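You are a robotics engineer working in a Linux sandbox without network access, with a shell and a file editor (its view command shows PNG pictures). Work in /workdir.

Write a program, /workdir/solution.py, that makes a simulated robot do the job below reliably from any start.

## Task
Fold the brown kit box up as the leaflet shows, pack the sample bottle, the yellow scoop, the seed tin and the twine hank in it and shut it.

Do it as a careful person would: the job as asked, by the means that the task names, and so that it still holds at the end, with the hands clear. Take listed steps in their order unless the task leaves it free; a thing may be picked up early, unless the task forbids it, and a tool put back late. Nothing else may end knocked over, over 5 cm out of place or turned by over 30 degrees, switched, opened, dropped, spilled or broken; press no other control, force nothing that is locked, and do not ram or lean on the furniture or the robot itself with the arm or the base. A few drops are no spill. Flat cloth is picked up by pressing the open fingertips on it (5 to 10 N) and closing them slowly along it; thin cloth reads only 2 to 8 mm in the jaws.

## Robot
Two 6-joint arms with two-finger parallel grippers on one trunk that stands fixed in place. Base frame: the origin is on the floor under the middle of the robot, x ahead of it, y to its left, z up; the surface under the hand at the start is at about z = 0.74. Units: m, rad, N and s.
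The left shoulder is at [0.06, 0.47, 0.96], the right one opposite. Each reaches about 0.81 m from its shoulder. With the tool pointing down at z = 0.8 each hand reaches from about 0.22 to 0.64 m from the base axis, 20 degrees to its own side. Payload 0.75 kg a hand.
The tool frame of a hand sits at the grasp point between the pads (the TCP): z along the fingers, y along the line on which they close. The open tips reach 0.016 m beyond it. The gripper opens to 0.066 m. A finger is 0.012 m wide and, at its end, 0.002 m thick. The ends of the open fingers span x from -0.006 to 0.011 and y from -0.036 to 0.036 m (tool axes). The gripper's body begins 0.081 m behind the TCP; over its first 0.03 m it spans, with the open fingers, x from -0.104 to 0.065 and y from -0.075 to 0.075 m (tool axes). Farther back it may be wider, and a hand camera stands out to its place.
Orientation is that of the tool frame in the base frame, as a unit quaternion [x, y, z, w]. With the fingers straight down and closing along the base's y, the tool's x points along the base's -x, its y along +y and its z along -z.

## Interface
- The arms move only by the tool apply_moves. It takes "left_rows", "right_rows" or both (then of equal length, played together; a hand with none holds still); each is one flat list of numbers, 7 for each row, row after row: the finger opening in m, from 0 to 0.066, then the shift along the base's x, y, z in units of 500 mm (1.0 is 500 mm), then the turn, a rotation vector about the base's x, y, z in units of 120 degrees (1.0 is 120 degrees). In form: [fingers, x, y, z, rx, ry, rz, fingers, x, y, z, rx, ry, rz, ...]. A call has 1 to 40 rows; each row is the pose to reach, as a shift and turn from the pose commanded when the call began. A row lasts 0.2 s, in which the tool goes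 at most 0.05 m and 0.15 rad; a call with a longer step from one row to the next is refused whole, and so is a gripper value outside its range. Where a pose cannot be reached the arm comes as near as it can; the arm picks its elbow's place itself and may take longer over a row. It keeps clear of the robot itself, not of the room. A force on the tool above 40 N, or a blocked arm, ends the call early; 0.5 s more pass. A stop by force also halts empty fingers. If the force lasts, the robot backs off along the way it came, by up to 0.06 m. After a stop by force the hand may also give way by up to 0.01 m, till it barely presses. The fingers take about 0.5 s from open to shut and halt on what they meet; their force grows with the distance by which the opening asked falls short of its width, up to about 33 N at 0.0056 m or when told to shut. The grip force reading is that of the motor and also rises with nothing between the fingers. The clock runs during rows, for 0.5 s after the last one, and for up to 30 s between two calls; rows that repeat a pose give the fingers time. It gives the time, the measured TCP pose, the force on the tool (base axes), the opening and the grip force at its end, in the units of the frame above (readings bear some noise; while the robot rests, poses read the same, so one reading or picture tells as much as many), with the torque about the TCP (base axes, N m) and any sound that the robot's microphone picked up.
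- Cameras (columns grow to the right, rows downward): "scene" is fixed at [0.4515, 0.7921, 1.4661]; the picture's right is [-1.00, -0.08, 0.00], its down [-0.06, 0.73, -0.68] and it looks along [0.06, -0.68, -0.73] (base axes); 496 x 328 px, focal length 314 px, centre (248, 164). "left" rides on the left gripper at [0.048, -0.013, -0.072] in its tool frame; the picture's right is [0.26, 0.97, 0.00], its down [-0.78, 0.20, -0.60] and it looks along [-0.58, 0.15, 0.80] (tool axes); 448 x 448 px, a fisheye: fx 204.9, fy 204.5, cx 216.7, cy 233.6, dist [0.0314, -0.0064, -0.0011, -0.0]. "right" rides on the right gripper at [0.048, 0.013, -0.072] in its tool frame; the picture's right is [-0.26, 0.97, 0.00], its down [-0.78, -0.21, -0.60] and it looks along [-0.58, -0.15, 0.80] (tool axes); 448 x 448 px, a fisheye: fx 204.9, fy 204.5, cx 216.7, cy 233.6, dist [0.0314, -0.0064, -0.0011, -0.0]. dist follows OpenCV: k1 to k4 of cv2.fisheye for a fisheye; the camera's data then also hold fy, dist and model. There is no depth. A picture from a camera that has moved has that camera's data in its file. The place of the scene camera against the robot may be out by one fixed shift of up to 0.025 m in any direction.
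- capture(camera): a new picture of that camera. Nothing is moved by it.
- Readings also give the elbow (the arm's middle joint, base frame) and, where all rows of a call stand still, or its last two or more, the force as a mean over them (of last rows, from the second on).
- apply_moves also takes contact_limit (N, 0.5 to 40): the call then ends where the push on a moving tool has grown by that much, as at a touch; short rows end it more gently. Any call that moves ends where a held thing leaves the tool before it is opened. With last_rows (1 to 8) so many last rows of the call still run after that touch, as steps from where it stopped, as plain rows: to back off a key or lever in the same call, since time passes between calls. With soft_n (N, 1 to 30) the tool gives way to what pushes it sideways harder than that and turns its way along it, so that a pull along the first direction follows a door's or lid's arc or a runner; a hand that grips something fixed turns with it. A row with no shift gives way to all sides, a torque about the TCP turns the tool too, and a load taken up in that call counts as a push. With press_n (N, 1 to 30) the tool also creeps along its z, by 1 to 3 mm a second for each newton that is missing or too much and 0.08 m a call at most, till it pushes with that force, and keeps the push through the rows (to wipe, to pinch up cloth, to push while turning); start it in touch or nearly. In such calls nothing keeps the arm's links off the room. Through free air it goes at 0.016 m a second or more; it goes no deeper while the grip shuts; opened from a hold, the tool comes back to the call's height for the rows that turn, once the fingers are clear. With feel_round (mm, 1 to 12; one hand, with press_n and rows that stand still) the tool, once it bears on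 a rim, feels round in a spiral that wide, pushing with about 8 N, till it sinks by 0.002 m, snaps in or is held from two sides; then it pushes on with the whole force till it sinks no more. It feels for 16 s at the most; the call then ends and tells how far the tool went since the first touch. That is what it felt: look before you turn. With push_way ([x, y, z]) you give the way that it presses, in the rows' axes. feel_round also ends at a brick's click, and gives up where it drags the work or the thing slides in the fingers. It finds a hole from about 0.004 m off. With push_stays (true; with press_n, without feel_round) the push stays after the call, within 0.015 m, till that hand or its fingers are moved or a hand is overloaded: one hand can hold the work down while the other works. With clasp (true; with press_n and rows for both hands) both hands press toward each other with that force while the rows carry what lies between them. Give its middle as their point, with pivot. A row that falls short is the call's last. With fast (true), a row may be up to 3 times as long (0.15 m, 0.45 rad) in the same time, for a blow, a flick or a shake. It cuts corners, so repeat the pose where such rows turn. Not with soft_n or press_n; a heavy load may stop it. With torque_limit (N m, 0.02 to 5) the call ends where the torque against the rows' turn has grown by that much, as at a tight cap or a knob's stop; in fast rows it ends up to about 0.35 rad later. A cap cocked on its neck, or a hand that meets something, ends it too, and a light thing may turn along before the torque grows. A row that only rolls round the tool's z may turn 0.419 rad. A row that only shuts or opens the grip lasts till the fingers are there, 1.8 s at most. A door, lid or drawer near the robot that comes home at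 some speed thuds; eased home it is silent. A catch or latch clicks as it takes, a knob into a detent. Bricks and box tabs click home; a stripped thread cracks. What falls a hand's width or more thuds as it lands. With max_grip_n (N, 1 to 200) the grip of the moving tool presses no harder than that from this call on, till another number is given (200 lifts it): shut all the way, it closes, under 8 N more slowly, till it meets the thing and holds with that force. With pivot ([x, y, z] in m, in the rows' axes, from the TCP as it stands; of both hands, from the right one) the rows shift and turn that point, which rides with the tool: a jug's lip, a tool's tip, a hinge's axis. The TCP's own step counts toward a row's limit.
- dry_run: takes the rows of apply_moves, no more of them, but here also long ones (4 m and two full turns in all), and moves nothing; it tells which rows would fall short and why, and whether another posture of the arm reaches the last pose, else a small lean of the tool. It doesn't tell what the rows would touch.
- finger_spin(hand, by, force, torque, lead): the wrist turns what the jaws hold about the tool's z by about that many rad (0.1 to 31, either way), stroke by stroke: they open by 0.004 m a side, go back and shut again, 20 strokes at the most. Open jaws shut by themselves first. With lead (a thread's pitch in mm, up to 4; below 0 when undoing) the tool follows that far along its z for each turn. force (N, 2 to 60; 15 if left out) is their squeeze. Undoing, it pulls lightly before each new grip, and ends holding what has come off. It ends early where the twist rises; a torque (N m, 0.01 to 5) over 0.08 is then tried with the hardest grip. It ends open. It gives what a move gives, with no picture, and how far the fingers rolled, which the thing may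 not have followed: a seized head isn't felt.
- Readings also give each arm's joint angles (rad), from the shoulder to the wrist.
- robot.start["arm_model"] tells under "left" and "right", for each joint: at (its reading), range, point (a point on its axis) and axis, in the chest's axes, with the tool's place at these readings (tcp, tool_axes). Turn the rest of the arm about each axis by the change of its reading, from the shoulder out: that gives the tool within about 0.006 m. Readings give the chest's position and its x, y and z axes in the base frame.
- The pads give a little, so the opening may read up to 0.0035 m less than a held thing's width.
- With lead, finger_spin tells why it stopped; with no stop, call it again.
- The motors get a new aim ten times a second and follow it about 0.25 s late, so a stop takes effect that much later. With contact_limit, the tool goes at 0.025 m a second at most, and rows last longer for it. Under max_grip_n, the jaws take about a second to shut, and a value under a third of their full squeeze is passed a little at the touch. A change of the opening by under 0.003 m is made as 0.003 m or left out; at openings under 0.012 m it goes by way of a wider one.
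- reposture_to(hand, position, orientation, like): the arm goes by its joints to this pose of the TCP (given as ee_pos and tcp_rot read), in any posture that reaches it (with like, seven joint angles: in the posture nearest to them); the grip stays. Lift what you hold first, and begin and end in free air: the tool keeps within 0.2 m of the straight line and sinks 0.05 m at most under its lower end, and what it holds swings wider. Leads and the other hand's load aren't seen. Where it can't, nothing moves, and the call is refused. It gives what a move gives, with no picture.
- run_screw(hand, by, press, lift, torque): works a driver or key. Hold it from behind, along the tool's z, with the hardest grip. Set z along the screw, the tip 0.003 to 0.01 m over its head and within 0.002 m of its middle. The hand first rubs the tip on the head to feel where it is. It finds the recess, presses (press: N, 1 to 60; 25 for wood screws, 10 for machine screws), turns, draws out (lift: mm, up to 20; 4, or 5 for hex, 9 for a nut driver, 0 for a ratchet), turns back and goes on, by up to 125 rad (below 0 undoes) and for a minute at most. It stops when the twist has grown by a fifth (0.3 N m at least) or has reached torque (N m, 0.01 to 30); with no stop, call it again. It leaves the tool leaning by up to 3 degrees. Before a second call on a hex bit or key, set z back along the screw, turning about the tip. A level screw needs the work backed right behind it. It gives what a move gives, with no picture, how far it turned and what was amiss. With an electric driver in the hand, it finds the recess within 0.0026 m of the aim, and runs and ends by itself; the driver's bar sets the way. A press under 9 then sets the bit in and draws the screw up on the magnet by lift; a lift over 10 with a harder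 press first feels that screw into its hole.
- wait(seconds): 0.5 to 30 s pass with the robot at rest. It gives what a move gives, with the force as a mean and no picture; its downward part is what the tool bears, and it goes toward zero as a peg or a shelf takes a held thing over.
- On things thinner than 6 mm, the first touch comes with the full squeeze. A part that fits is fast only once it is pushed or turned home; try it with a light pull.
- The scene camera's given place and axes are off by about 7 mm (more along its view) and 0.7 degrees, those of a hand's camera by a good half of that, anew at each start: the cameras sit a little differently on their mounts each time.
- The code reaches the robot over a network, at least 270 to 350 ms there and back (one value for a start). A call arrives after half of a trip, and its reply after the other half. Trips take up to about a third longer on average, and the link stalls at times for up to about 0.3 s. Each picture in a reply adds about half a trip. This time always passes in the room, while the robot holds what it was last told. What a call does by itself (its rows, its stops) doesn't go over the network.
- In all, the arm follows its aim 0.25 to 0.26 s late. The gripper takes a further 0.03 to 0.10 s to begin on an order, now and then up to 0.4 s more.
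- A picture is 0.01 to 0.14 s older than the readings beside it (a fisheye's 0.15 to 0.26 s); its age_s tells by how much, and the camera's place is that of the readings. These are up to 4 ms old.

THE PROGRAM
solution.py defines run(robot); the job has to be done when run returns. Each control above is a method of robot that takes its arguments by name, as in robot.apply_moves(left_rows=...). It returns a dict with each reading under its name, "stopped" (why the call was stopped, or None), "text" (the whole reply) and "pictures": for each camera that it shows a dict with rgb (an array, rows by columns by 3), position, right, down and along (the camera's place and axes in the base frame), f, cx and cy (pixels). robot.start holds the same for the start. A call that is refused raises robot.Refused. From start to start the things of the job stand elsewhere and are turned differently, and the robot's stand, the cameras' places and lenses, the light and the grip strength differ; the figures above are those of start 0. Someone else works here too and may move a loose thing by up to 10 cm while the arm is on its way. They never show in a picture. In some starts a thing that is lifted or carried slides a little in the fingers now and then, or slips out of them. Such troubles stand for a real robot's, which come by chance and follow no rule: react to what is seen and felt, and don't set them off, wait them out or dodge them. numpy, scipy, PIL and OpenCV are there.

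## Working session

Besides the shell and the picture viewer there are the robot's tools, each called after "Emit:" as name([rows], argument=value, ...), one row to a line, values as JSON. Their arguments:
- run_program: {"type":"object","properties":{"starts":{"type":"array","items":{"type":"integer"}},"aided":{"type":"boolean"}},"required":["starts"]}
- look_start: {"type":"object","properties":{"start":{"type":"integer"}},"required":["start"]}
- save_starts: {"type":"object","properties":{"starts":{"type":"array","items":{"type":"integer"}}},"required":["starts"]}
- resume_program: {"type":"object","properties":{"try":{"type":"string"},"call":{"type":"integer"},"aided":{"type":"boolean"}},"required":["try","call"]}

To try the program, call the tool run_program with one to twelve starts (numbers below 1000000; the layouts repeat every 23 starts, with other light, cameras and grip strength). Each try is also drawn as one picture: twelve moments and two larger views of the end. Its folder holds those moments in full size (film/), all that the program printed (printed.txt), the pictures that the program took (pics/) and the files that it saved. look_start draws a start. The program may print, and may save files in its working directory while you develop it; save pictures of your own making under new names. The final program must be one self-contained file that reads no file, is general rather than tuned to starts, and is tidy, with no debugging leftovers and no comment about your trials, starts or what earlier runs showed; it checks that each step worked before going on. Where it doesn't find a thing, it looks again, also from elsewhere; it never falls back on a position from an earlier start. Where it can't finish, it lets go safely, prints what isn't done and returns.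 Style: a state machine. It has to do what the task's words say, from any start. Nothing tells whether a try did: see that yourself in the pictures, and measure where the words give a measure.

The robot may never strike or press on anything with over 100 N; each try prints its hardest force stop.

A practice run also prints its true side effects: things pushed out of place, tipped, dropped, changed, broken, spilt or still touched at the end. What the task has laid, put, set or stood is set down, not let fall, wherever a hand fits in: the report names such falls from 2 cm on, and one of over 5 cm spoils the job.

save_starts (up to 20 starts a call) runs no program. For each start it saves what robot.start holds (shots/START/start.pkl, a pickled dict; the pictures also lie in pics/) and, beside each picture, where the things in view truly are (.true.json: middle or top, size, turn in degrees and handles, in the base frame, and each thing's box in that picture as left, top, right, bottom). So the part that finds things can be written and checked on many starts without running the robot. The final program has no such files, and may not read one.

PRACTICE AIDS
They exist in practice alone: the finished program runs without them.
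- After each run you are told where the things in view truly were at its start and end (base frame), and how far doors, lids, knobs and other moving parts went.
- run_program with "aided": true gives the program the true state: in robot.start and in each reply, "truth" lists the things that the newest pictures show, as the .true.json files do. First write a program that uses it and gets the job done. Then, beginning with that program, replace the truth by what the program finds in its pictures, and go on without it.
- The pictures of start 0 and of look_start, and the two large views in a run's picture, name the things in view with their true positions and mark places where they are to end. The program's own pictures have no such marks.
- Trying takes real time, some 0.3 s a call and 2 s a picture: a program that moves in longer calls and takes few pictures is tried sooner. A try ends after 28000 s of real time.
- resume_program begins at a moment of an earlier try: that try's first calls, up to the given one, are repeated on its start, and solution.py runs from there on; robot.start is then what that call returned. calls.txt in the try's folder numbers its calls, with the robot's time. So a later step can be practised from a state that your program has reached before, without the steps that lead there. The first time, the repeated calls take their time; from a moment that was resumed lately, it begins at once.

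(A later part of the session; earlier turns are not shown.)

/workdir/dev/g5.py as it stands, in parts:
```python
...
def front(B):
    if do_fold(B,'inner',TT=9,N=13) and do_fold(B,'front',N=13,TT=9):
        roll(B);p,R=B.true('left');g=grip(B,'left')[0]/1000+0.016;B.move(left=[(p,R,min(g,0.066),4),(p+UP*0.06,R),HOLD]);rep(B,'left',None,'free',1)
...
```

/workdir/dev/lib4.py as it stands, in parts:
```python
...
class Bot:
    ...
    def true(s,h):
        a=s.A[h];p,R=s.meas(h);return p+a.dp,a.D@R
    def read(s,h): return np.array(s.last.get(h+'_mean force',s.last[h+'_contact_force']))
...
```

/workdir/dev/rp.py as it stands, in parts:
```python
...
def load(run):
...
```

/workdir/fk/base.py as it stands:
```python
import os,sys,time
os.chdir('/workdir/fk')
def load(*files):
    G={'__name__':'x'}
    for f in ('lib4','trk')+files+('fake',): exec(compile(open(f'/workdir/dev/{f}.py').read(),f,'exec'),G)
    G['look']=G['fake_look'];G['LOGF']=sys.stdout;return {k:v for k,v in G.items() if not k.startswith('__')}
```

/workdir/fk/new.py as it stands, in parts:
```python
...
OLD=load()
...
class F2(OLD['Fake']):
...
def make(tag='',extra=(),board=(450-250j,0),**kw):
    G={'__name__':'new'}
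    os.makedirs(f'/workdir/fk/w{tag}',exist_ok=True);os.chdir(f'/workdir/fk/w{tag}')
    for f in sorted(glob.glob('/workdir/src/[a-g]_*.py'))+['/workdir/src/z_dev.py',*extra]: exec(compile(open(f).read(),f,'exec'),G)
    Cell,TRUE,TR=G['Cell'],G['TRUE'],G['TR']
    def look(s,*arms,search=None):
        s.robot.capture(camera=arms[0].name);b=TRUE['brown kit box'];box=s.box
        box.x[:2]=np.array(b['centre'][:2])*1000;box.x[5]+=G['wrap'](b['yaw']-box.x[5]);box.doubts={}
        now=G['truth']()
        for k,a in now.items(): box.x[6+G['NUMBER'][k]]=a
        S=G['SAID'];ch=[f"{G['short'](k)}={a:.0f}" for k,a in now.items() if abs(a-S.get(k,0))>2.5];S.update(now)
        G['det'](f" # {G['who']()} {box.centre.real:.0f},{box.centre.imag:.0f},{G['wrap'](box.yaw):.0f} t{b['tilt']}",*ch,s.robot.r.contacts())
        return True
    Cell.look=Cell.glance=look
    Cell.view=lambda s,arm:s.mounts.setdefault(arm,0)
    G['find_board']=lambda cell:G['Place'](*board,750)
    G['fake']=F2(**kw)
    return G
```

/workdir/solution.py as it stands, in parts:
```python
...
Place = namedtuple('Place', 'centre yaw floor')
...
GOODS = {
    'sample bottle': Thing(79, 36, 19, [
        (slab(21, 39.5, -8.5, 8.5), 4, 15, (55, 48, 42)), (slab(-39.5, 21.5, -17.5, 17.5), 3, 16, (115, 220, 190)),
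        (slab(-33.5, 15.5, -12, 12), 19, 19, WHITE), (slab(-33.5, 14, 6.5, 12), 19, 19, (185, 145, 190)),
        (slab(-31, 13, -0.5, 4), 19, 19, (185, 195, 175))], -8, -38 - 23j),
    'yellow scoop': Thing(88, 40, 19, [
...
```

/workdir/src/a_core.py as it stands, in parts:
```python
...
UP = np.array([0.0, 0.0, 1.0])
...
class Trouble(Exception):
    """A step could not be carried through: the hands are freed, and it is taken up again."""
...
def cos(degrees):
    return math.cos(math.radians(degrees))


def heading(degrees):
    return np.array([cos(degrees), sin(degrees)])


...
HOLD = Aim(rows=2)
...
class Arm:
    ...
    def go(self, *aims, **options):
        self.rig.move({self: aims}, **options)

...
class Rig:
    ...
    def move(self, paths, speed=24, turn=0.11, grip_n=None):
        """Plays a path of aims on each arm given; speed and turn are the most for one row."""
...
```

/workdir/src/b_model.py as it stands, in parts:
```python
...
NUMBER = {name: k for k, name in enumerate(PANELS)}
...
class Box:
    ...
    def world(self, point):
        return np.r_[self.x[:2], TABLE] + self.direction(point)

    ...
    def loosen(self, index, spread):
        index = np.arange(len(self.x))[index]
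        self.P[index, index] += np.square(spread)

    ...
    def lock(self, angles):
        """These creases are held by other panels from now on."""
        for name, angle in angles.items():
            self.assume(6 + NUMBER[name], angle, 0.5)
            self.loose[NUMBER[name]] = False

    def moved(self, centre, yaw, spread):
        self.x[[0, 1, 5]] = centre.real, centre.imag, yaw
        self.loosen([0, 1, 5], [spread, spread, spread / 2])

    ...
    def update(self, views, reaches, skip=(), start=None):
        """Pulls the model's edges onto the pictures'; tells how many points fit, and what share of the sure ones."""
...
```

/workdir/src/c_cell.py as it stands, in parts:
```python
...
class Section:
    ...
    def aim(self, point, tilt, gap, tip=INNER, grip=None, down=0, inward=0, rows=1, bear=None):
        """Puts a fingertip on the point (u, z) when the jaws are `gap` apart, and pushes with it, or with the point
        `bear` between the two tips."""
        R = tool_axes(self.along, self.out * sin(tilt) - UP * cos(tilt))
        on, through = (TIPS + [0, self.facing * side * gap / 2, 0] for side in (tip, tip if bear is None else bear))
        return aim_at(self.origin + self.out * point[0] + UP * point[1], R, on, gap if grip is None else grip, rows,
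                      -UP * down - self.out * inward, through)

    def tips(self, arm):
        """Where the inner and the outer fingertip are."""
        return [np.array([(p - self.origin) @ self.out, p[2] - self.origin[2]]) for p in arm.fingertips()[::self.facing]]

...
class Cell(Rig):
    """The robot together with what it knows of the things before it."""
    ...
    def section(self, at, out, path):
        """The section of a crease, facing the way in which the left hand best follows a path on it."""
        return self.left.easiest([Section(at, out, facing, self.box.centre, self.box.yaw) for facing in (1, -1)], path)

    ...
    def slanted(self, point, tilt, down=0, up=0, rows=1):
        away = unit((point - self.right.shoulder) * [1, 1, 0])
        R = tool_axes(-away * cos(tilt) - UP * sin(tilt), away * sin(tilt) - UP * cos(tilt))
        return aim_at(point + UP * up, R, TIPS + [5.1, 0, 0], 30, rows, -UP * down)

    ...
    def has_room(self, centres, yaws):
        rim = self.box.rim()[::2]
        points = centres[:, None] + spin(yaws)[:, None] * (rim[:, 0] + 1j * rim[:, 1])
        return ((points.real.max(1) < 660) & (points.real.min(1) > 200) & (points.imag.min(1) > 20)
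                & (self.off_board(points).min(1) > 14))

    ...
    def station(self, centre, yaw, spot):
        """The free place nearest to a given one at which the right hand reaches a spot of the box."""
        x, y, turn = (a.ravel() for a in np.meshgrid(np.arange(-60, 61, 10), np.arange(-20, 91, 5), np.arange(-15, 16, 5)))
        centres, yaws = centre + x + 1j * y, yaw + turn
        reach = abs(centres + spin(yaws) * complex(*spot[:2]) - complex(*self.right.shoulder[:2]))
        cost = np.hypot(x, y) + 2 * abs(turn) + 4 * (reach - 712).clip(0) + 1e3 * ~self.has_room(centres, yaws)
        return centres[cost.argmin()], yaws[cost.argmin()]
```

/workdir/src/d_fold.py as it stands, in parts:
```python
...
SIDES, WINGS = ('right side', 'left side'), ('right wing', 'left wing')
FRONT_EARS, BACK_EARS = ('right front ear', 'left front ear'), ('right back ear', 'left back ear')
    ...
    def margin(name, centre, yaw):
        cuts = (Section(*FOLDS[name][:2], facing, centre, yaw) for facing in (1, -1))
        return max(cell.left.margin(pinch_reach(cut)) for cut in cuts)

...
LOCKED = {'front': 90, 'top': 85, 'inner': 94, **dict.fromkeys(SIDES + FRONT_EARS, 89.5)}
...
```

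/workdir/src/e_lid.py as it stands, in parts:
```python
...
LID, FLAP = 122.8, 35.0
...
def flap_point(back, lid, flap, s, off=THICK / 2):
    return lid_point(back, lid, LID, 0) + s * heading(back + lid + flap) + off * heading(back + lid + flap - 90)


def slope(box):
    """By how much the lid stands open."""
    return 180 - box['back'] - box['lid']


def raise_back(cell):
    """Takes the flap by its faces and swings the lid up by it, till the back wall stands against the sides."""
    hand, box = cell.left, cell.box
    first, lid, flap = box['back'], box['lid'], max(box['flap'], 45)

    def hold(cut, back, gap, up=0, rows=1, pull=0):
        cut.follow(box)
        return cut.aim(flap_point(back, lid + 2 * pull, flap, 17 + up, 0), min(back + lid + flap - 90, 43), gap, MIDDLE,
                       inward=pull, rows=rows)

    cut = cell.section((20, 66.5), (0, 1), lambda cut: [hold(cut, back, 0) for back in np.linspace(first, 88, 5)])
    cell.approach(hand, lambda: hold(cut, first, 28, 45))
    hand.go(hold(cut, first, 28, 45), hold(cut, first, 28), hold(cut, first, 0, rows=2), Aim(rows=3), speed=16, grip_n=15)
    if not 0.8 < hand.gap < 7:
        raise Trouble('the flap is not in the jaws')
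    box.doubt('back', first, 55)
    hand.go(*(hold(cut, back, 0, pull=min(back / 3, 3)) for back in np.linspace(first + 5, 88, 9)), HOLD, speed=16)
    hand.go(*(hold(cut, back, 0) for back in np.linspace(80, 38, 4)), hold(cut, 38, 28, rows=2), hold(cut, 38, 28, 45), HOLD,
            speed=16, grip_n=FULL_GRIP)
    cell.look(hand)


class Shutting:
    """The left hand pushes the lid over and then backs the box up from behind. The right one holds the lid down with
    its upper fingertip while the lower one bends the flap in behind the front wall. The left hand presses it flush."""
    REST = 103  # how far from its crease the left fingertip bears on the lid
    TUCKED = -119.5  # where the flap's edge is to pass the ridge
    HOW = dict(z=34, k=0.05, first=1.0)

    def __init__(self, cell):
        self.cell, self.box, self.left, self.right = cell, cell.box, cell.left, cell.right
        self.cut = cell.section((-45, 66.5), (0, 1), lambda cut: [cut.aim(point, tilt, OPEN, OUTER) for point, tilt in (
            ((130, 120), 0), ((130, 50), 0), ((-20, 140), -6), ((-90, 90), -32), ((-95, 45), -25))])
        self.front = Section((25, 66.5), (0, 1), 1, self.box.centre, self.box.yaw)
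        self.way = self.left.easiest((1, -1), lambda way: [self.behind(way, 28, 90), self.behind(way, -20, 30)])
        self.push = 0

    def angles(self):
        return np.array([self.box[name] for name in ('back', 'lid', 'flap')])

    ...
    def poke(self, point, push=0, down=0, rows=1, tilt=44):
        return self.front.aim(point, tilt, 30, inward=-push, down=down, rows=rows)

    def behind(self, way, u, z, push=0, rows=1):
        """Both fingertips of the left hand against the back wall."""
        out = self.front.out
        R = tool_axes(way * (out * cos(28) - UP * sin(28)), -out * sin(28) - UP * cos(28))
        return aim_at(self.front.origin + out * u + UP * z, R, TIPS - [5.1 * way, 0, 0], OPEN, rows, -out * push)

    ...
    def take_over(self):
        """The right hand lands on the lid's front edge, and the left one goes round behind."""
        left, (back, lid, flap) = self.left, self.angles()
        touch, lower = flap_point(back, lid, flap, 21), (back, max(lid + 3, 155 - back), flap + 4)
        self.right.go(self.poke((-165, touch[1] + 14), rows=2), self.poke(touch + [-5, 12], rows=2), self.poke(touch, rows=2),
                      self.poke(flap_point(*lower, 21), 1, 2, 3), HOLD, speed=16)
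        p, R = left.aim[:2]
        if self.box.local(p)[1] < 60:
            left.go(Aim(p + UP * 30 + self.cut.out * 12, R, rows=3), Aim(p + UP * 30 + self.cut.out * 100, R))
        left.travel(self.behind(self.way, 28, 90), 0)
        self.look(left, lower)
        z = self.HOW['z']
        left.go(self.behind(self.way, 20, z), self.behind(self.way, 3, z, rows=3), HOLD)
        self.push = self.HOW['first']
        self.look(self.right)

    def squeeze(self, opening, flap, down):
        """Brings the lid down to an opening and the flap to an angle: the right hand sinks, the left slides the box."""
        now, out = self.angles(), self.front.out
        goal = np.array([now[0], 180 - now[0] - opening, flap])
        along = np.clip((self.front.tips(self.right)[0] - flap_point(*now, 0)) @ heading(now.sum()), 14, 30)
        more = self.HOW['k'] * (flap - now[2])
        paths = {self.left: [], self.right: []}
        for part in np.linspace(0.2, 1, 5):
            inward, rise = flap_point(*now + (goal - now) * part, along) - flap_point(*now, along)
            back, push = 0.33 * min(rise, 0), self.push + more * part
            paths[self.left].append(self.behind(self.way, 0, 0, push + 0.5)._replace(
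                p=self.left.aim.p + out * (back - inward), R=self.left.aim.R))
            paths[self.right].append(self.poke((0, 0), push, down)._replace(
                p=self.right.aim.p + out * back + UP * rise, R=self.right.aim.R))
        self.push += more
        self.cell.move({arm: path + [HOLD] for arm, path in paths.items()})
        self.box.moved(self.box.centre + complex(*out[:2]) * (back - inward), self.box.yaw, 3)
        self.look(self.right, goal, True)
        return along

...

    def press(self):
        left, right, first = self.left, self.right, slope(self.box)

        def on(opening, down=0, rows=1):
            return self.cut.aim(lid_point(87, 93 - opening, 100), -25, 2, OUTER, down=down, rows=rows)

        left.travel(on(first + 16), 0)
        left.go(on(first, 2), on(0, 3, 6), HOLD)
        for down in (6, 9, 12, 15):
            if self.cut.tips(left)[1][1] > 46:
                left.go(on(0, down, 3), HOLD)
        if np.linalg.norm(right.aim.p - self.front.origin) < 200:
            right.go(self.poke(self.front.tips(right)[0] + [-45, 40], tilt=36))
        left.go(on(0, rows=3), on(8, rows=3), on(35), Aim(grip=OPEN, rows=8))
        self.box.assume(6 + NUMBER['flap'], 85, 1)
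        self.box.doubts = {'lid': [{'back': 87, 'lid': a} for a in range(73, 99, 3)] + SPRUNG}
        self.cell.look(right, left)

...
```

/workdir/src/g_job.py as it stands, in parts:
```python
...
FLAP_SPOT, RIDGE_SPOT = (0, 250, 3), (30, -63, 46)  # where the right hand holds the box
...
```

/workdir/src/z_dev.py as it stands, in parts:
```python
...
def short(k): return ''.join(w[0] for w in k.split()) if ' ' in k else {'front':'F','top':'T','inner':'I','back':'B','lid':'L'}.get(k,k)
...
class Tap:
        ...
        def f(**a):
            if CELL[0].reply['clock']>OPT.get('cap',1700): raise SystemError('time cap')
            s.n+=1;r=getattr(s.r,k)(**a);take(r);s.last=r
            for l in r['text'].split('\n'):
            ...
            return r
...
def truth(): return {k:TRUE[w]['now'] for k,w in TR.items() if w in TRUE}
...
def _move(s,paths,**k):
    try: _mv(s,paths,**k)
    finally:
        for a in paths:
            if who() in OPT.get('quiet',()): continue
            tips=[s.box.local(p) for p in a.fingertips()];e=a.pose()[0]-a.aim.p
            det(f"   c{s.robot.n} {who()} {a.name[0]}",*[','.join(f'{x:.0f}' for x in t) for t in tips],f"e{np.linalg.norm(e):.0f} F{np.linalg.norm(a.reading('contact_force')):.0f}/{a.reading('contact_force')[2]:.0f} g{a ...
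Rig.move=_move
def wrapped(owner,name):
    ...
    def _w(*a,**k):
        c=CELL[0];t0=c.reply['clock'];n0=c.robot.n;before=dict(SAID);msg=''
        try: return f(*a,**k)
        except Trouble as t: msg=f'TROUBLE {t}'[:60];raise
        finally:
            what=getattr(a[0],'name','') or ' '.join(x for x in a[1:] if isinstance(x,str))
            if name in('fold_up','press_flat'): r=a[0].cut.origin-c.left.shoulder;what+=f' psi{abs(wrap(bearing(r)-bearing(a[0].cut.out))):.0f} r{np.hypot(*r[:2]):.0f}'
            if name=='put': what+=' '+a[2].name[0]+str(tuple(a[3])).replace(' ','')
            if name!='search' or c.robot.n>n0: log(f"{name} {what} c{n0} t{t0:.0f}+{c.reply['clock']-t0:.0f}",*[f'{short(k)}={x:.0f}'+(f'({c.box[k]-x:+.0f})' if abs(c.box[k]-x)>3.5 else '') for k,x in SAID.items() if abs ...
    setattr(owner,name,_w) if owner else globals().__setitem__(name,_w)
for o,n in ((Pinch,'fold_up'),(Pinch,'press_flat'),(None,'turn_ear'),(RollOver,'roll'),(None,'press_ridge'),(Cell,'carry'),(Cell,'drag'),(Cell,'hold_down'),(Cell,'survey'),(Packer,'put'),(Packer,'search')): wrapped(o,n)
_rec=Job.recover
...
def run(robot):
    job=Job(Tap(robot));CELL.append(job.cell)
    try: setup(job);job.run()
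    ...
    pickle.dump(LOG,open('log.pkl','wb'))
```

```bash
cd /workdir && python - <<'E'
p='src/z_dev.py';s=open(p).read()
s=s.replace("(Packer,'put'),(Packer,'search'))","(Packer,'put'),(Packer,'search'),(None,'raise_back'),(Shutting,'push_over'),(Shutting,'take_over'),(Shutting,'squeeze'),(Shutting,'tuck'),(Shutting,'press'))")
s=s.replace("            if name=='put':","            if name=='squeeze': what+=f' {a[1]:.0f},{a[2]:.0f} p{a[0].push:.1f}'\n            if name=='put':")
open(p,'w').write(s)
p='fk/new.py';s=open(p).read()
s=s.replace("def look(s,*arms,search=None):","def look(s,*arms,search=None,rocking=False):")
s=s.replace("for k,a in now.items(): box.x[6+G['NUMBER'][k]]=a\n","for k,a in now.items(): box.x[6+G['NUMBER'][k]]=a+G.get('BIAS',{}).get(k,0)+G.get('NOISE',0)*s.robot.r.rng.normal()*(k in('back','lid','flap'))\n")
open(p,'w').write(s)
E
cat > fk/n5.py <<'E'
# back wall and lid on the replica
import sys,io,contextlib;sys.path.insert(0,'/workdir/fk')
from new import *
from multiprocessing import Pool
def one(a,verbose=0):
    how,M,mu,mut,(c,yaw),seed,back=a
    with contextlib.redirect_stdout(io.StringIO()) as f:
        G=make(f'p{os.getpid()}',c=c,yaw=yaw,M=M,mu=mu,mut=mut,sets=dict(side=88,fear=88,bear=85,wing=88,front=90,top=90,inner=90,flap=47,back=back),click=True,seed=seed)
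        G['Shutting'].HOW.update(how);G['NOISE']=0.8*(seed>0);G['BIAS']=[{},dict(back=2,lid=-2),dict(back=-1,lid=2,flap=-2),dict(lid=-2,flap=2)][seed%4]
        fk=G['fake'];fk.m.body_mass[fk.m.body('base').id]+=how.get('mass',0.1)*(back>0)
        job=G['Job'](G['Tap'](fk));cell=job.cell;G['CELL'].append(cell);cell.look(cell.left);cell.board=G['Place'](450-250j,0,750);cell.box.lock({'front':90})
        job.find_things=job.raise_back;job.pack=job.shut_lid;job.PATIENCE=2
        job.run()
    A=fk.angles();pk=fk.peak[OLD['IDX']['flap']-1]
    if verbose: print(f.getvalue(),open('out.txt').read())
    if verbose>1: print(open('det.txt').read())
    return f"{180-A['back']-A['lid']:.0f}/{pk:.0f}"+'!'*fk.stops+'r'*open('out.txt').read().count('RECOVER')
PL=[((0.39,0.215),-14),((0.36,0.24),-24),((0.41,0.2),-4)]
def study(hows,n=8):
    with Pool(2) as pool:
        for how in hows: print(how,*pool.map(one,[(how,(1.0,1.3,0.8,1.15)[k%4],0.7,(0.6,0.8)[k//4%2],PL[k%3],k,35) for k in range(n)]),flush=True)
if __name__=='__main__': exec(sys.argv[1])
E
time python fk/n5.py "print(one(({},1.0,0.7,0.7,PL[0],0,0),2))"
```

```text
 hold_down  c1 t0+11 
raise_back  c8 t12+16 B=39 rbe=89 lbe=89 
hold_down  c17 t35+6 
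push_over  c21 t41+16 B=90 L=62 
take_over  c28 t57+11 L=67 flap=54 
squeeze  22,74 p2.0 c34 t68+2 flap=62 
squeeze  21,88 p3.3 c36 t70+2 flap=76 
squeeze  20,97 p4.3 c38 t72+2 flap=88 
squeeze  19,103 p5.1 c40 t74+2 flap=94 
squeeze  19,104 p5.6 c42 t76+2 flap=114 
squeeze  13,107 p5.2 c44 t79+2 L=79 flap=110 
tuck  c34 t68+16 L=79 flap=103 
press  c49 t84+18 L=92 flap=86 

 # one 390,215,-14 t0 F=90 T=90 I=90 flap=47 rs=90 rfe=90 rbe=85 rw=88 ls=90 lfe=90 lbe=85 lw=88 top-fearR:2 top-fearL:2
   c2 rise l -15,-1,194 -31,63,194 e0 F1/-1 g66.0/66/0
   c4 hold_down r 106,-487,194 90,-422,194 e0 F1/-1 g66.0/66/0
   c6 hold_down r 45,-64,88 16,-56,88 e2 F8/3 g30.0/30/0
 # hold_down 390,215,-14 t0 
   c8 hold_down r 45,-64,49 16,-56,49 e1 F12/11 g30.2/30/1
hold_down  c1 t0+11 
   c9 raise_back l 20,265,56 20,286,37 e1 F13/4 g28.0/28/0
 # raise_back 390,215,-14 t0 top-fearR:2 top-fearL:2 top-Rf1:10 top-Rf-1:6
   c11 raise_back l 20,242,14 20,244,13 e1 F5/3 g2.8/0/9
   c12 raise_back l 24,64,191 24,66,193 e24 F21/5 g2.7/0/9
   c13 raise_back l 20,189,168 20,217,165 e1 F8/-8 g28.0/28/0
 # raise_back 391,215,-14 t1 B=39 rbe=89 lbe=89 top-Rf1:10 top-Rf-1:4
raise_back  c8 t12+16 B=39 rbe=89 lbe=89 
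   c15 let_go r 45,-64,49 16,-57,49 e1 F5/-2 g30.0/30/0
   c16 rise r 56,-67,164 6,-53,164 e2 F7/-7 g52.0/52/0
   c19 hold_down r 44,-63,88 15,-56,88 e2 F8/3 g30.0/30/0
 # hold_down 391,215,-14 t0 
   c21 hold_down r 44,-63,49 15,-56,49 e1 F12/12 g30.2/30/1
hold_down  c17 t35+6 
   c22 push_over l -45,163,173 -45,226,156 e1 F14/-1 g66.0/66/0
 # push_over 391,215,-14 t0 top-fearR:2 top-fearL:2 top-Rf1:10 top-Rf-1:6
   c24 push_over l -46,16,147 -46,82,147 e2 F13/-1 g66.0/66/0
   c25 push_over l -45,-71,141 -45,-15,106 e0 F3/3 g66.0/66/0
   c26 push_over r 25,-106,101 25,-84,121 e1 F21/-5 g30.0/30/0
   c27 push_over l -45,-80,128 -45,-24,93 e1 F3/2 g65.9/66/0
 # push_over 391,214,-14 t0 B=90 L=62 lid-Lf1:2
push_over  c21 t41+16 B=90 L=62 
   c29 take_over r 25,-65,86 25,-43,106 e2 F5/1 g29.9/30/0
   c30 take_over l -45,22,158 -45,78,123 e0 F14/-5 g66.0/66/0
   c31 take_over l 58,99,87 -8,99,87 e1 F12/2 g66.0/66/0
 # take_over 391,214,-14 t0 L=67 flap=54 flap-Rf-1:1
   c33 take_over l 58,73,32 -8,73,32 e1 F7/-0 g66.0/66/0
 # take_over 391,214,-14 t0 flap-Rf-1:1
take_over  c28 t57+11 L=67 flap=54 
   c35 squeeze l 58,70,32 -8,70,32 e3 F5/-1 g66.0/66/0
   c35 squeeze r 25,-69,75 25,-47,96 e2 F8/-0 g30.1/30/0
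 # squeeze 390,212,-14 t0 flap=62 back-Lf1:2 back-Lf-1:2 flap-Rf-1:3
squeeze  22,74 p2.0 c34 t68+2 flap=62 
   c37 squeeze l 59,66,32 -7,66,32 e6 F8/-1 g66.0/66/0
   c37 squeeze r 25,-69,69 25,-47,90 e3 F4/0 g30.3/30/1
 # squeeze 389,205,-14 t0 flap=76 back-Lf1:4 back-Lf-1:3 flap-Rf-1:5
squeeze  21,88 p3.3 c36 t70+2 flap=76 
   c39 squeeze l 59,67,32 -7,67,31 e9 F10/-0 g66.0/66/0
   c39 squeeze r 25,-64,66 25,-42,87 e3 F2/0 g30.5/30/2
 # squeeze 388,199,-14 t0 flap=88 back-Lf1:6 back-Lf-1:4 flap-Rf-1:7
squeeze  20,97 p4.3 c38 t72+2 flap=88 
   c41 squeeze l 59,70,32 -7,70,31 e12 F13/-0 g66.0/66/0
   c41 squeeze r 25,-60,63 25,-37,84 e3 F3/1 g30.6/30/2
 # squeeze 388,197,-14 t0 flap=94 back-Lf1:7 back-Lf-1:5 flap-Rf-1:9
squeeze  19,103 p5.1 c40 t74+2 flap=94 
   c43 squeeze l 58,64,32 -8,64,31 e8 F10/-1 g66.0/66/0
   c43 squeeze r 25,-57,63 25,-35,84 e3 F4/1 g30.6/30/2
 # squeeze 386,187,-14 t0 flap=114 back-Lf1:5 back-Lf-1:5 flap-Rf-1:8 wingR-bearR:1 wingL-bearL:1
squeeze  19,104 p5.6 c42 t76+2 flap=114 
   c45 squeeze l 58,71,32 -8,71,32 e5 F9/-1 g66.0/66/0
   c45 squeeze r 24,-53,44 24,-31,65 e7 F3/1 g30.6/30/2
 # squeeze 385,186,-14 t0 L=79 flap=110 top-Rf-1:2 back-Lf1:4 back-Lf-1:4 lid-Rf1:2 flap-Rf-1:7 wingR-bearR:1 wingL-bearL:1
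squeeze  13,107 p5.2 c44 t79+2 L=79 flap=110 
   c47 tuck l 58,72,32 -8,72,32 e5 F4/-1 g66.0/66/0
   c47 tuck r 24,-55,45 24,-32,66 e6 F9/-0 g31.0/30/3
   c48 tuck l 58,99,98 -8,99,98 e1 F8/-8 g66.0/66/0
 # tuck 385,185,-14 t0 flap=103 top-Rf-1:2 lid-Rf1:3 flap-Rf-1:6 wingR-bearR:2 wingL-bearL:2
tuck  c34 t68+16 L=79 flap=103 
   c50 press l -45,-22,93 -45,-20,93 e1 F14/-5 g2.0/2/0
   c51 press l -45,-32,57 -45,-30,56 e10 F19/16 g1.9/2/0
   c52 press l -44,-32,56 -44,-31,56 e9 F18/15 g1.7/2/0
   c53 press l -44,-32,55 -44,-31,55 e8 F19/16 g1.4/2/0
   c54 press l -43,-32,54 -43,-31,54 e7 F20/18 g1.3/2/0
   c55 press l -43,-32,53 -43,-31,52 e6 F21/19 g1.1/2/0
   c56 press r 26,-101,87 26,-77,105 e1 F20/-5 g30.0/30/0
   c57 press l -45,-43,118 -45,17,90 e1 F9/-8 g66.0/66/0
 # press 385,186,-14 t0 L=92 flap=86 inner-flap:3 back-bearR:10 back-bearL:10 wingR-bearR:12 wingL-bearL:12
press  c49 t84+18 L=92 flap=86 
   c59 rise l -45,-44,119 -45,16,91 e1 F8/-8 g66.0/66/0
   c61 rise r 25,-111,81 26,-69,112 e2 F15/-4 g52.0/52/0

-2/114
real	0m8.232s
user	0m8.135s
sys	0m0.100s
```

```bash
cd /workdir && python - <<'E'
p='src/e_lid.py';s=open(p).read()
s=s.replace("""        left.go(on(first, 2), on(0, 3, 6), HOLD)
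        for down in (6, 9, 12, 15):
            if self.cut.tips(left)[1][1] > 46:
                left.go(on(0, down, 3), HOLD)
        if np.linalg.norm(right.aim.p - self.front.origin) < 200:
            right.go(self.poke(self.front.tips(right)[0] + [-45, 40], tilt=36))
""","""        left.go(on(first, 2), on(first - 2, 3, 2), HOLD)
        if np.linalg.norm(right.aim.p - self.front.origin) < 200:
            tip = self.front.tips(right)[0]
            right.go(self.poke(tip + [-14, 12], rows=2), self.poke(tip + [-45, 45], tilt=36))
        for down in (4, 7, 10, 13, 16):
            if self.cut.tips(left)[1][1] > 46:
                left.go(on(0, down, 4), HOLD)
""")
open(p,'w').write(s)
p='src/z_dev.py';s=open(p).read()
s=s.replace("""g{a.gap:.1f}/{a.aim.grip:.0f}/{a.squeeze:.0f}")""","""g{a.gap:.1f}/{a.aim.grip:.0f}/{a.squeeze:.0f}",*([f'{short(k)}={x:.0f}' for k,x in truth().items() if k in('back','lid','flap')]+[a.q.round(1)] if OPT.get('lid') else []))""")
open(p,'w').write(s)
E
sed -i "s/fk=G\['fake'\];/fk=G['fake'];G['OPT']['lid']=1;/" fk/n5.py; python fk/n5.py "print(one(({},1.0,0.7,0.7,PL[0],0,0),2))" | grep -E "  c.*(raise_back|press)"; time python fk/n5.py "study([{},dict(z=26),dict(k=0.03),dict(k=0.08),dict(first=2.5)])"
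```

```text
   c9 raise_back l 20,265,56 20,286,37 e1 F13/4 g28.0/28/0 B=-0 L=-0 flap=47 [-0.3  0.8  1.5  0.6  1.4 -0.8]
   c11 raise_back l 20,242,14 20,244,13 e1 F5/3 g2.8/0/9 B=-0 L=0 flap=47 [-0.3  0.8  1.6  0.7  1.3 -0.9]
   c12 raise_back l 24,64,191 24,66,193 e24 F21/5 g2.7/0/9 B=76 L=7 flap=46 [ 0.8  0.6  1.4 -0.6  1.7  0.7]
   c13 raise_back l 20,189,168 20,217,165 e1 F8/-8 g28.0/28/0 B=39 L=-0 flap=49 [ 0.1  0.3  1.7  0.1  1.2 -0.2]
   c50 press l -45,-22,93 -45,-20,93 e1 F14/-5 g2.0/2/0 B=90 L=79 flap=103 [ 0.6  0.3  2.   0.6  0.8 -0.1]
   c51 press l -46,-30,66 -46,-28,65 e3 F8/8 g2.0/2/0 B=90 L=80 flap=103 [ 0.6  0.4  2.   0.7  0.7 -0.1]
   c52 press r 26,-99,92 26,-75,109 e1 F20/-4 g30.0/30/0 B=90 L=80 flap=95 [1.  0.8 1.2 0.4 0.6 1. ]
   c53 press l -45,-33,47 -45,-31,46 e0 F4/4 g1.8/2/0 B=90 L=90 flap=88 [ 0.6  0.4  2.   0.7  0.7 -0.2]
   c54 press l -45,-33,47 -45,-31,46 e0 F5/5 g1.7/2/0 B=90 L=90 flap=88 [ 0.6  0.4  2.   0.7  0.7 -0.2]
   c55 press l -45,-43,118 -45,17,90 e1 F9/-8 g66.0/66/0 B=90 L=90 flap=88 [ 0.6  0.3  2.   0.6  0.8 -0.1]
{} 1/112 -0/116 -0/112 1/127 0/110 -0/104 -0/107 2/132
{'z': 26} 0/105 -0/106 -0/106 0/129 0/102 0/106 -0/108 0/119
{'k': 0.03} 0/109 -0/103 -0/109 1/119 0/104 -0/107 -0/104 0/117
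{'k': 0.08} 0/114 -0/109 -0/103 1/111 1/114 0/110 -0/103 1/116
{'first': 2.5} 1/114 -0/115 -0/114 2/136 0/105 0/116 -0/110 2/133
real	1m56.834s
user	3m36.256s
sys	0m0.528s
```

```bash
cd /workdir && sed -i "s/+\[a.q.round(1)\] if OPT.get('lid')/+[OPT['lid']()] if OPT.get('lid')/" src/z_dev.py && sed -i "s/G\['OPT'\]\['lid'\]=1;/G['OPT']['lid']=lambda:f\"t{G['TRUE']['brown kit box']['tilt']} \"+fk.contacts();/" fk/n5.py;  python fk/n5.py "print(one(({},1.0,0.7,0.7,PL[0],0,0),2))" | grep -E "  c.*(raise_back)"; python fk/n5.py "print(one(({},1.15,0.7,0.6,PL[0],3,35),2))" | grep -E "squeeze|take_over" | tail -34 | cut -c1-200
```

```text
   c9 raise_back l 20,265,56 20,286,37 e1 F13/4 g28.0/28/0 B=-0 L=-0 flap=47 t0 top-fearR:2 top-fearL:2 top-Rf1:10 top-Rf-1:6
   c11 raise_back l 20,242,14 20,244,13 e1 F5/3 g2.8/0/9 B=-0 L=0 flap=47 t0 top-fearR:2 top-fearL:2 top-Rf1:10 top-Rf-1:6 flap-Lf1:9 flap-Lf-1:9
   c12 raise_back l 24,64,191 24,66,193 e24 F21/5 g2.7/0/9 B=76 L=7 flap=46 t6 front-fearR:2 front-fearL:2 top-fearR:3 top-fearL:3 top-Rf1:14 top-Rf-1:16 flap-Lf1:9 flap-Lf-1:9 Lbody-Rcambody:16
   c13 raise_back l 20,189,168 20,217,165 e1 F8/-8 g28.0/28/0 B=39 L=-0 flap=49 t1 top-Rf1:10 top-Rf-1:4
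 # take_over 390,214,-14 t0 flap-Rf-1:1
take_over  c15 t28+11 L=66 flap=54 
   c22 squeeze l 59,70,32 -7,70,32 e4 F6/-1 g66.0/66/0 B=90 L=72 flap=59 t0 back-Lf1:3 back-Lf-1:2 flap-Rf-1:3
   c22 squeeze r 25,-70,70 25,-49,91 e2 F4/2 g30.0/30/0 B=90 L=72 flap=59 t0 back-Lf1:3 back-Lf-1:2 flap-Rf-1:3
 # squeeze 389,212,-14 t0 L=72 flap=59 back-Lf1:3 back-Lf-1:2 flap-Rf-1:3
squeeze  22,74 p1.9 c21 t39+2 L=72 flap=59 
   c24 squeeze l 59,66,32 -7,66,31 e9 F10/-1 g66.0/66/0 B=90 L=72 flap=73 t0 back-Lf1:5 back-Lf-1:3 flap-Rf-1:6
   c24 squeeze r 26,-71,65 25,-49,86 e1 F2/1 g30.3/30/1 B=90 L=72 flap=73 t0 back-Lf1:5 back-Lf-1:3 flap-Rf-1:6
 # squeeze 389,205,-13 t0 flap=73 back-Lf1:5 back-Lf-1:3 flap-Rf-1:6
squeeze  21,88 p3.4 c23 t41+2 flap=73 
   c26 squeeze l 59,66,32 -7,66,31 e13 F12/-0 g66.0/66/0 B=90 L=73 flap=86 t0 back-Lf1:7 back-Lf-1:4 flap-Rf-1:9
   c26 squeeze r 25,-66,61 25,-44,83 e2 F5/2 g30.6/30/2 B=90 L=73 flap=86 t0 back-Lf1:7 back-Lf-1:4 flap-Rf-1:9
 # squeeze 388,199,-13 t0 flap=86 back-Lf1:7 back-Lf-1:4 flap-Rf-1:9
squeeze  20,97 p4.4 c25 t43+2 flap=86 
   c28 squeeze l 59,72,31 -7,72,31 e20 F18/1 g66.0/66/0 B=90 L=73 flap=87 t0 top-flap:1 top-fearR:1 top-fearL:1 back-bearR:1 back-bearL:1 back-Lf1:11 back-Lf-1:6 flap-Rf-1:11
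   c28 squeeze r 25,-60,60 25,-38,81 e4 F6/3 g30.7/30/2 B=90 L=73 flap=87 t0 top-flap:1 top-fearR:1 top-fearL:1 back-bearR:1 back-bearL:1 back-Lf1:11 back-Lf-1:6 flap-Rf-1:11
 # squeeze 388,198,-13 t0 top-flap:1 back-bearR:1 back-bearL:1 back-Lf1:11 back-Lf-1:6 flap-Rf-1:11
squeeze  19,103 p5.1 c27 t45+2 
   c30 squeeze l 57,53,32 -9,53,32 e7 F12/-0 g66.0/66/0 B=88 L=70 flap=126 t0 back-Lf1:4 back-Lf-1:5 lid-Rf1:3 flap-Rf-1:7 wingR-bearR:1 wingL-bearL:1
   c30 squeeze r 25,-61,60 25,-38,81 e2 F4/-0 g31.0/30/3 B=88 L=70 flap=126 t0 back-Lf1:4 back-Lf-1:5 lid-Rf1:3 flap-Rf-1:7 wingR-bearR:1 wingL-bearL:1
 # squeeze 382,178,-13 t0 L=70 flap=126 back-Lf1:4 back-Lf-1:5 lid-Rf1:3 flap-Rf-1:7 wingR-bearR:1 wingL-bearL:1
squeeze  19,104 p5.9 c29 t48+2 L=70 flap=126 
   c32 squeeze l 57,74,33 -9,74,33 e3 F3/-1 g66.0/66/0 B=88 L=72 flap=125 t0 back-Lf-1:4 lid-Rf1:6 flap-Rf-1:7 wingR-bearR:2 wingL-bearL:2
   c32 squeeze r 25,-40,54 25,-18,76 e8 F4/2 g31.6/30/5 B=88 L=72 flap=125 t0 back-Lf-1:4 lid-Rf1:6 flap-Rf-1:7 wingR-bearR:2 wingL-bearL:2
 # squeeze 382,179,-13 t0 back-Lf-1:4 lid-Rf1:6 flap-Rf-1:6 wingR-bearR:2 wingL-bearL:2
squeeze  19,104 p4.8 c31 t50+2 
   c34 squeeze l 57,78,34 -9,79,34 e8 F2/-1 g66.0/66/0 B=89 L=75 flap=124 t0 lid-Rf1:5 flap-Rf-1:7 wingR-bearR:2 wingL-bearL:2
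   c34 squeeze r 26,-42,49 26,-20,72 e10 F4/3 g31.9/30/6 B=89 L=75 flap=124 t0 lid-Rf1:5 flap-Rf-1:7 wingR-bearR:2 wingL-bearL:2
 # squeeze 382,179,-13 t0 lid-Rf1:5 flap-Rf-1:7 wingR-bearR:2 wingL-bearL:2
squeeze  19,104 p3.6 c33 t52+2 
   c36 squeeze l 57,77,34 -9,79,34 e8 F1/-1 g66.0/66/0 B=89 L=76 flap=122 t0 lid-Rf1:6 flap-Rf-1:6 wingR-bearR:2 wingL-bearL:2
   c36 squeeze r 25,-44,47 26,-21,69 e10 F3/3 g31.9/30/6 B=89 L=76 flap=122 t0 lid-Rf1:6 flap-Rf-1:6 wingR-bearR:2 wingL-bearL:2
 # squeeze 382,179,-13 t0 lid-Rf1:6 flap-Rf-1:6 wingR-bearR:2 wingL-bearL:2
squeeze  16,125 p3.5 c35 t54+2 
```

```bash
cd /workdir && python - <<'E'
p='src/e_lid.py';s=open(p).read()
a=s.index("    def squeeze(self, opening");b=s.index("    def press(self)")
s=s[:a]+'''    def bearing_point(self):
        """How far from its crease the right hand's lower fingertip bears on the flap."""
        now = self.angles()
        return np.clip((self.front.tips(self.right)[0] - flap_point(*now, 0)) @ heading(now.sum()), 14, 30)

    def squeeze(self, opening, flap, down):
        """Brings the lid to an opening and the flap to an angle: the right hand rises or sinks, the left slides the box."""
        now, along, out = self.angles(), self.bearing_point(), self.front.out
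        goal = np.array([now[0], 180 - now[0] - opening, flap])
        more = self.HOW['k'] * (flap - now[2])
        paths = {self.left: [], self.right: []}
        for part in np.linspace(0.2, 1, 5):
            inward, rise = flap_point(*now + (goal - now) * part, along) - flap_point(*now, along)
            back, push = 0.33 * rise, self.push + more * part
            paths[self.left].append(self.behind(self.way, 0, 0, push + 0.5)._replace(
                p=self.left.aim.p + out * (back - inward), R=self.left.aim.R))
            paths[self.right].append(self.poke((0, 0), push, down)._replace(
                p=self.right.aim.p + out * back + UP * rise, R=self.right.aim.R))
        self.push += more
        self.cell.move({arm: path + [HOLD] for arm, path in paths.items()})
        self.box.moved(self.box.centre + complex(*out[:2]) * (back - inward), self.box.yaw, 3)
        self.look(self.right, goal, True)

    def bend_in(self, spare):
        """Bends the flap till its edge will pass the inner wall with so much to spare."""
        for most in (76, 90, 98, *[112] * 5):
            reach = 123 + 43.2 * cos(self.box['back']) - spare
            needed = math.degrees(math.acos((reach ** 2 - LID ** 2 - FLAP ** 2) / (2 * LID * FLAP)))
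            if self.box['flap'] > needed:
                return
            if self.box['flap'] < most - 4:
                self.squeeze(self.HOW['s'], min(needed + self.HOW['over'], most), 2)
        raise Trouble('the flap does not bend in')

    def sink(self):
        """Lowers the lid till the fingertip meets the ridge, and tells whether the flap has gone in."""
        for down in (3, 5):
            back, _, flap = self.angles()
            self.squeeze(min(np.arange(9, 14, 0.5), key=lambda opening: abs(
                flap_point(back, 180 - back - opening, flap, self.bearing_point())[1] - 48)), flap, down)
            if slope(self.box) < 14.5:
                return True
        return False

    def tuck(self):
        for spare in (2, 4.5, 7):
            self.bend_in(spare)
            if self.sink():
                break
        self.cell.move({self.left: [self.left.aim._replace(load=np.zeros(6), rows=4), HOLD], self.right: [
            self.poke((0, 0), 0, 4, 4)._replace(p=self.right.aim.p - self.front.out * 4, R=self.right.aim.R), HOLD]})
        self.left.go(self.behind(self.way, 28, 40), self.behind(self.way, 28, 100))
        self.box.loosen([0, 1, 5], [4, 4, 2])
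        self.look(self.right, rocking=True)
        if slope(self.box) > 16.5:
            raise Trouble('the flap has not gone in')

'''+s[b:]
s=s.replace("    TUCKED = -119.5  # where the flap's edge is to pass the ridge\n","")
s=s.replace("HOW = dict(z=34, k=0.05, first=1.0)","HOW = dict(z=32, k=0.05, first=1.0, s=22.5, over=2.5)")
s=s.replace("flap - 90, 43), gap","flap - 90, 36), gap").replace("cell.section((20, 66.5)","cell.section((-50, 66.5)")
open(p,'w').write(s)
E
python fk/n5.py "print(one(({},1.0,0.7,0.7,PL[0],0,0),2))" | grep -E "  c.*(raise_back)";time python fk/n5.py "study([{},dict(z=26),dict(k=0.03),dict(s=24.5)])"
```

```text
   c9 raise_back l -50,265,56 -50,285,37 e1 F11/5 g28.0/28/0 B=-0 L=-0 flap=47 t0 top-fearR:2 top-fearL:2 top-Rf1:10 top-Rf-1:6
   c11 raise_back l -50,243,15 -50,245,13 e1 F5/4 g2.8/0/9 B=-0 L=-0 flap=47 t0 top-fearR:2 top-fearL:2 top-Rf1:10 top-Rf-1:6 flap-Lf1:9 flap-Lf-1:9
   c12 raise_back l -50,43,179 -50,46,180 e2 F5/-0 g2.9/0/9 B=87 L=9 flap=33 t0 top-fearR:2 top-fearL:2 top-Rf1:10 top-Rf-1:7 flap-Lf1:10 flap-Lf-1:7
   c13 raise_back l -50,189,167 -50,217,165 e1 F9/-9 g28.0/28/0 B=41 L=-1 flap=46 t0 top-fearR:2 top-fearL:2 top-Rf1:10 top-Rf-1:6
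{} 1/116 -0/108 -0/110 1/117 0/109 0/116 -0/100 1/115
{'z': 26} 0/111 -0/116 -0/105 1/114 -1/112 0/115 -0/102 0/115
{'k': 0.03} 1/116 -0/106 -0/111 1/110 0/108 -0/105 -0/109 1/111
{'s': 24.5} 0/111 -0/110 -0/106 1/119 1/113 0/120 0/116 1/114
real	1m29.085s
user	2m44.984s
sys	0m0.408s
```

```bash
cd /workdir && python - <<'E'
p='fk/n5.py';s=open(p).read()
s=s.replace("    return f\"{180","    if how.get('v'): return '\\n'+' '.join(f'{f}/{180-int(b)-int(l)}' for b,l,f in re.findall(r'squeeze r .* B=(\\d+) L=(\\d+) flap=(\\d+)',open('det.txt').read()))+f' peak {pk:.0f}'\n    return f\"{180")
open(p,'w').write(s)
E
python fk/n5.py "study([dict(v=1),dict(v=1,k=0.03,over=1.5)])"
```

```text
{'v': 1} 
60/21 75/21 90/22 96/23 115/23 115/10 peak 116 
60/22 74/21 88/21 95/22 105/12 peak 108 
64/22 81/22 94/22 108/23 110/11 peak 110 
61/18 76/19 88/20 93/18 114/22 117/10 peak 117 
60/22 75/22 92/22 106/23 106/11 peak 109 
57/20 71/20 85/22 99/23 114/23 115/11 peak 116 
67/22 82/23 100/24 96/13 peak 100 
57/18 75/18 83/19 111/20 115/10 peak 115
{'v': 1, 'k': 0.03, 'over': 1.5} 
60/21 72/21 85/22 94/22 113/23 113/10 peak 114 
58/22 73/20 84/20 104/22 99/12 peak 105 
62/22 78/21 92/23 98/23 110/25 108/11 peak 111 
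60/18 71/19 84/19 106/19 108/11 peak 108 
59/22 72/22 88/21 95/22 110/23 111/12 peak 113 
56/20 68/20 81/21 97/23 109/23 109/11 peak 109 
64/21 81/22 90/23 106/23 103/13 peak 108 
56/18 73/18 80/18 107/20 110/10 peak 110
```

```bash
cd /workdir && python - <<'E'
p='src/e_lid.py';s=open(p).read()
s=s.replace("flap_point(back, lid, flap, 21), (back","flap_point(back, lid, flap, self.HOW['c']), (back").replace("flap_point(*lower, 21)","flap_point(*lower, self.HOW['c'])").replace("over=2.5)","over=2, c=21, g=30)")
s=s.replace("self.front.aim(point, tilt, 30,","self.front.aim(point, tilt, self.HOW['g'],")
open(p,'w').write(s)
E
sed -i 's/\[k%4\],0.7,/[k%4],how.get("mu",0.6),/' fk/n5.py; python fk/n5.py "study([dict(c=21,k=0.035),dict(c=24,k=0.035),dict(c=27,k=0.035),dict(c=24,k=0.035,g=26),dict(c=27,k=0.02,first=2)])"
```

```text
{'c': 21, 'k': 0.035} 0/105 0/104 -0/107 1/110 0/106 -0/107 -0/106 -0/107
{'c': 24, 'k': 0.035} 0/104 0/108 -0/107 0/102 0/105 -0/106 -0/104 0/107
{'c': 27, 'k': 0.035} 0/107 7/141 5/140 0/102 5/139 2/130 14/147 0/106
{'c': 24, 'k': 0.035, 'g': 26} 0/102 14/145 8/144 0/100 4/137 0/124 8/145 1/109
{'c': 27, 'k': 0.02, 'first': 2} 0/104 4/136 4/137 0/110 3/132 0/124 8/145 0/103
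```

```bash
cd /workdir && python - <<'E'
p='src/e_lid.py';s=open(p).read()
s=s.replace("    HOW = dict(z=32, k=0.05, first=1.0, s=22.5, over=2, c=21, g=30)\n","")
s=s.replace("self.HOW['c']","22").replace("self.HOW['g']","30").replace("        z = self.HOW['z']\n","").replace("20, z), self.behind(self.way, 3, z,","20, 32), self.behind(self.way, 3, 32,")
s=s.replace("        self.push = self.HOW['first']\n","").replace("self.push = 0\n","self.push = 1\n").replace("self.HOW['k']","0.04").replace("self.HOW['s']","22.5").replace("self.HOW['over']","2")
open(p,'w').write(s)
E
grep -n HOW src/e_lid.py; sed -i "s/G\['Shutting'\].HOW.update(how);/getattr(G['Shutting'],'HOW',{}).update(how);/" fk/n5.py; cat dev/gd0.py | head -20; cat > dev/st1.py <<'E'
import sys;sys.path.insert(0,'/workdir/dev')
from rp import *
import json
class R: pass
for k in range(23):
    r=R();r.start=pickle.load(open(f'/workdir/shots/{k}/start.pkl','rb'));c=Cell(r)
    T={t['name']:t for f in glob.glob(f'/workdir/shots/{k}/pics/*.true.json') for t in (lambda j:j if isinstance(j,list) else j.get('things',[]))(json.load(open(f)))}
    b=T['goods board'];c.board=Place(complex(*b['centre'][:2])*1000,b['yaw'],750)
    for n in SIDES: c.box.x[6+NUMBER[n]]=85
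    s1=c.station(440+345j,156,FLAP_SPOT)
    for n,a in {**LOCKED,**dict.fromkeys(BACK_EARS+WINGS,88)}.items(): c.box.x[6+NUMBER[n]]=a
    s2=c.station(390+215j,-14,RIDGE_SPOT);c.box.moved(*s2,1);m=c.right.margin([c.slanted(c.box.world(RIDGE_SPOT),44,up=u) for u in (70,0)])
    for n,a in dict(back=35,flap=47).items(): c.box.x[6+NUMBER[n]]=a
    try:
        S=Shutting(c);m2=c.right.margin([S.poke(p) for p in ((-172,100),(-130,85),(-120,48))]);m3=c.left.margin([S.behind(S.way,u,z) for u,z in((28,90),(-30,32))])
    except Trouble as t: m2=m3=-9
    print(k,f'{c.board.centre:.0f} {c.board.yaw:.0f} | {s1[0]:.0f} {s1[1]:.0f} | {s2[0]:.0f} {s2[1]:.0f} room{c.has_room(np.array([s2[0]]),np.array([s2[1]]))[0]} pin{m:.2f} poke{m2:.2f} behind{m3:.2f}')
E
python dev/st1.py
```

```text
import sys,json,glob,pickle;sys.path.insert(0,'/workdir/dev')
import numpy as np,cv2
G={}
for f in sorted(glob.glob('/workdir/src/[a-f]_*.py')): exec(compile(open(f).read(),f,'exec'),G)
globals().update({k:v for k,v in G.items() if not k.startswith('__')})
class R0:
    def __init__(s,st): s.start=st
def shot(k,cam='right'):
    st=pickle.load(open(f'/workdir/shots/{k}/start.pkl','rb'));c=Cell(R0(st));v=View(getattr(c,cam),st['pictures'][cam]);T={}
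    for f in glob.glob(f'/workdir/shots/{k}/pics/*.true.json'):
        for t in json.load(open(f))['things']: T[t['name']]=t
    v.lever=v.lever+v.mount_error()
    return c,v,T
def rect(c,v,centre,yaw,z,w,h,s=1,im=None):
    x,y=np.meshgrid(np.arange(-w,w,1/s),np.arange(h,-h,-1/s));q=centre+spin(yaw)*(x+1j*y)
    px=v.project(np.stack([q.real,q.imag,q.real*0+z],-1),c.box.eye(v,c.box.x)).astype(np.float32)
    return cv2.remap(v.rgb if im is None else im,px[...,0],px[...,1],cv2.INTER_CUBIC)
if __name__=='__main__':
    ims=[]
    for k in (0,2,4,5,6,9,12,14,16,19,21,22):
0 528-68j -90 | 440+345j 156 | 390+215j -14 roomTrue pin0.18 poke0.12 behind0.60
1 442-103j -125 | 440+345j 156 | 390+215j -14 roomTrue pin0.18 poke0.12 behind0.60
2 482-242j -177 | 440+345j 156 | 390+215j -14 roomTrue pin0.18 poke0.12 behind0.60Traceback (most recent call last):
  File "/workdir/dev/st1.py", line 8, in <module>
    b=T['goods board'];c.board=Place(complex(*b['centre'][:2])*1000,b['yaw'],750)
      ~^^^^^^^^^^^^^^^
KeyError: 'goods board'
```

```bash
cd /workdir && python - <<'E'
p='dev/st1.py';s=open(p).read()
s=s.replace("    b=T['goods board'];c.board=Place(complex(*b['centre'][:2])*1000,b['yaw'],750)","    b=T.get('goods board')\n    if not b: print(k,'no board',[n for n in T if n in GOODS]);b=dict(centre=np.mean([T[n]['centre'] for n in T if n in GOODS],0),yaw=next(T[n]['yaw'] for n in T if n in GOODS))\n    c.board=Place(complex(*b['centre'][:2])*1000,b['yaw'],750)")
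open(p,'w').write(s)
E
python dev/st1.py
```

```text
0 528-68j -90 | 440+345j 156 | 390+215j -14 roomTrue pin0.18 poke0.12 behind0.60
1 442-103j -125 | 440+345j 156 | 390+215j -14 roomTrue pin0.18 poke0.12 behind0.60
2 482-242j -177 | 440+345j 156 | 390+215j -14 roomTrue pin0.18 poke0.12 behind0.60
3 no board ['sample bottle', 'yellow scoop', 'seed tin', 'twine hank']
3 491-44j 16 | 440+345j 156 | 390+215j -14 roomTrue pin0.18 poke0.12 behind0.60
4 424-48j 13 | 440+345j 156 | 390+215j -14 roomTrue pin0.18 poke0.12 behind0.60
5 480-152j -7 | 440+345j 156 | 390+215j -14 roomTrue pin0.18 poke0.12 behind0.60
6 473-235j 86 | 440+345j 156 | 390+215j -14 roomTrue pin0.18 poke0.12 behind0.60
7 429-209j -177 | 440+345j 156 | 390+215j -14 roomTrue pin0.18 poke0.12 behind0.60
8 498-241j -115 | 440+345j 156 | 390+215j -14 roomTrue pin0.18 poke0.12 behind0.60
9 342-134j -109 | 440+345j 156 | 390+215j -14 roomTrue pin0.18 poke0.12 behind0.60
10 403+33j -1 | 420+420j 156 | 370+225j -9 roomTrue pin0.18 poke0.08 behind0.52
11 no board ['sample bottle', 'yellow scoop', 'seed tin', 'twine hank']
11 464-33j -167 | 440+345j 156 | 390+215j -14 roomTrue pin0.18 poke0.12 behind0.60
12 385-218j 111 | 440+345j 156 | 390+215j -14 roomTrue pin0.18 poke0.12 behind0.60
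13 527-23j -5 | 430+345j 156 | 390+215j -14 roomTrue pin0.18 poke0.12 behind0.60
14 399-64j -4 | 440+345j 156 | 390+215j -14 roomTrue pin0.18 poke0.12 behind0.60
15 384-355j 176 | 440+345j 156 | 390+215j -14 roomTrue pin0.18 poke0.12 behind0.60
16 389-201j -8 | 440+345j 156 | 390+215j -14 roomTrue pin0.18 poke0.12 behind0.60
17 no board ['sample bottle', 'yellow scoop', 'seed tin', 'twine hank']
17 555-80j -109 | 440+345j 156 | 390+215j -14 roomTrue pin0.18 poke0.12 behind0.60
18 553-272j 114 | 440+345j 156 | 390+215j -14 roomTrue pin0.18 poke0.12 behind0.60
19 552-226j 27 | 440+345j 156 | 390+215j -14 roomTrue pin0.18 poke0.12 behind0.60
20 no board ['sample bottle', 'yellow scoop', 'seed tin', 'twine hank']
20 442-186j -54 | 440+345j 156 | 390+215j -14 roomTrue pin0.18 poke0.12 behind0.60
21 no board ['sample bottle', 'yellow scoop', 'seed tin', 'twine hank']
21 440-184j 162 | 440+345j 156 | 390+215j -14 roomTrue pin0.18 poke0.12 behind0.60
22 424-176j -62 | 440+345j 156 | 390+215j -14 roomTrue pin0.18 poke0.12 behind0.60
```

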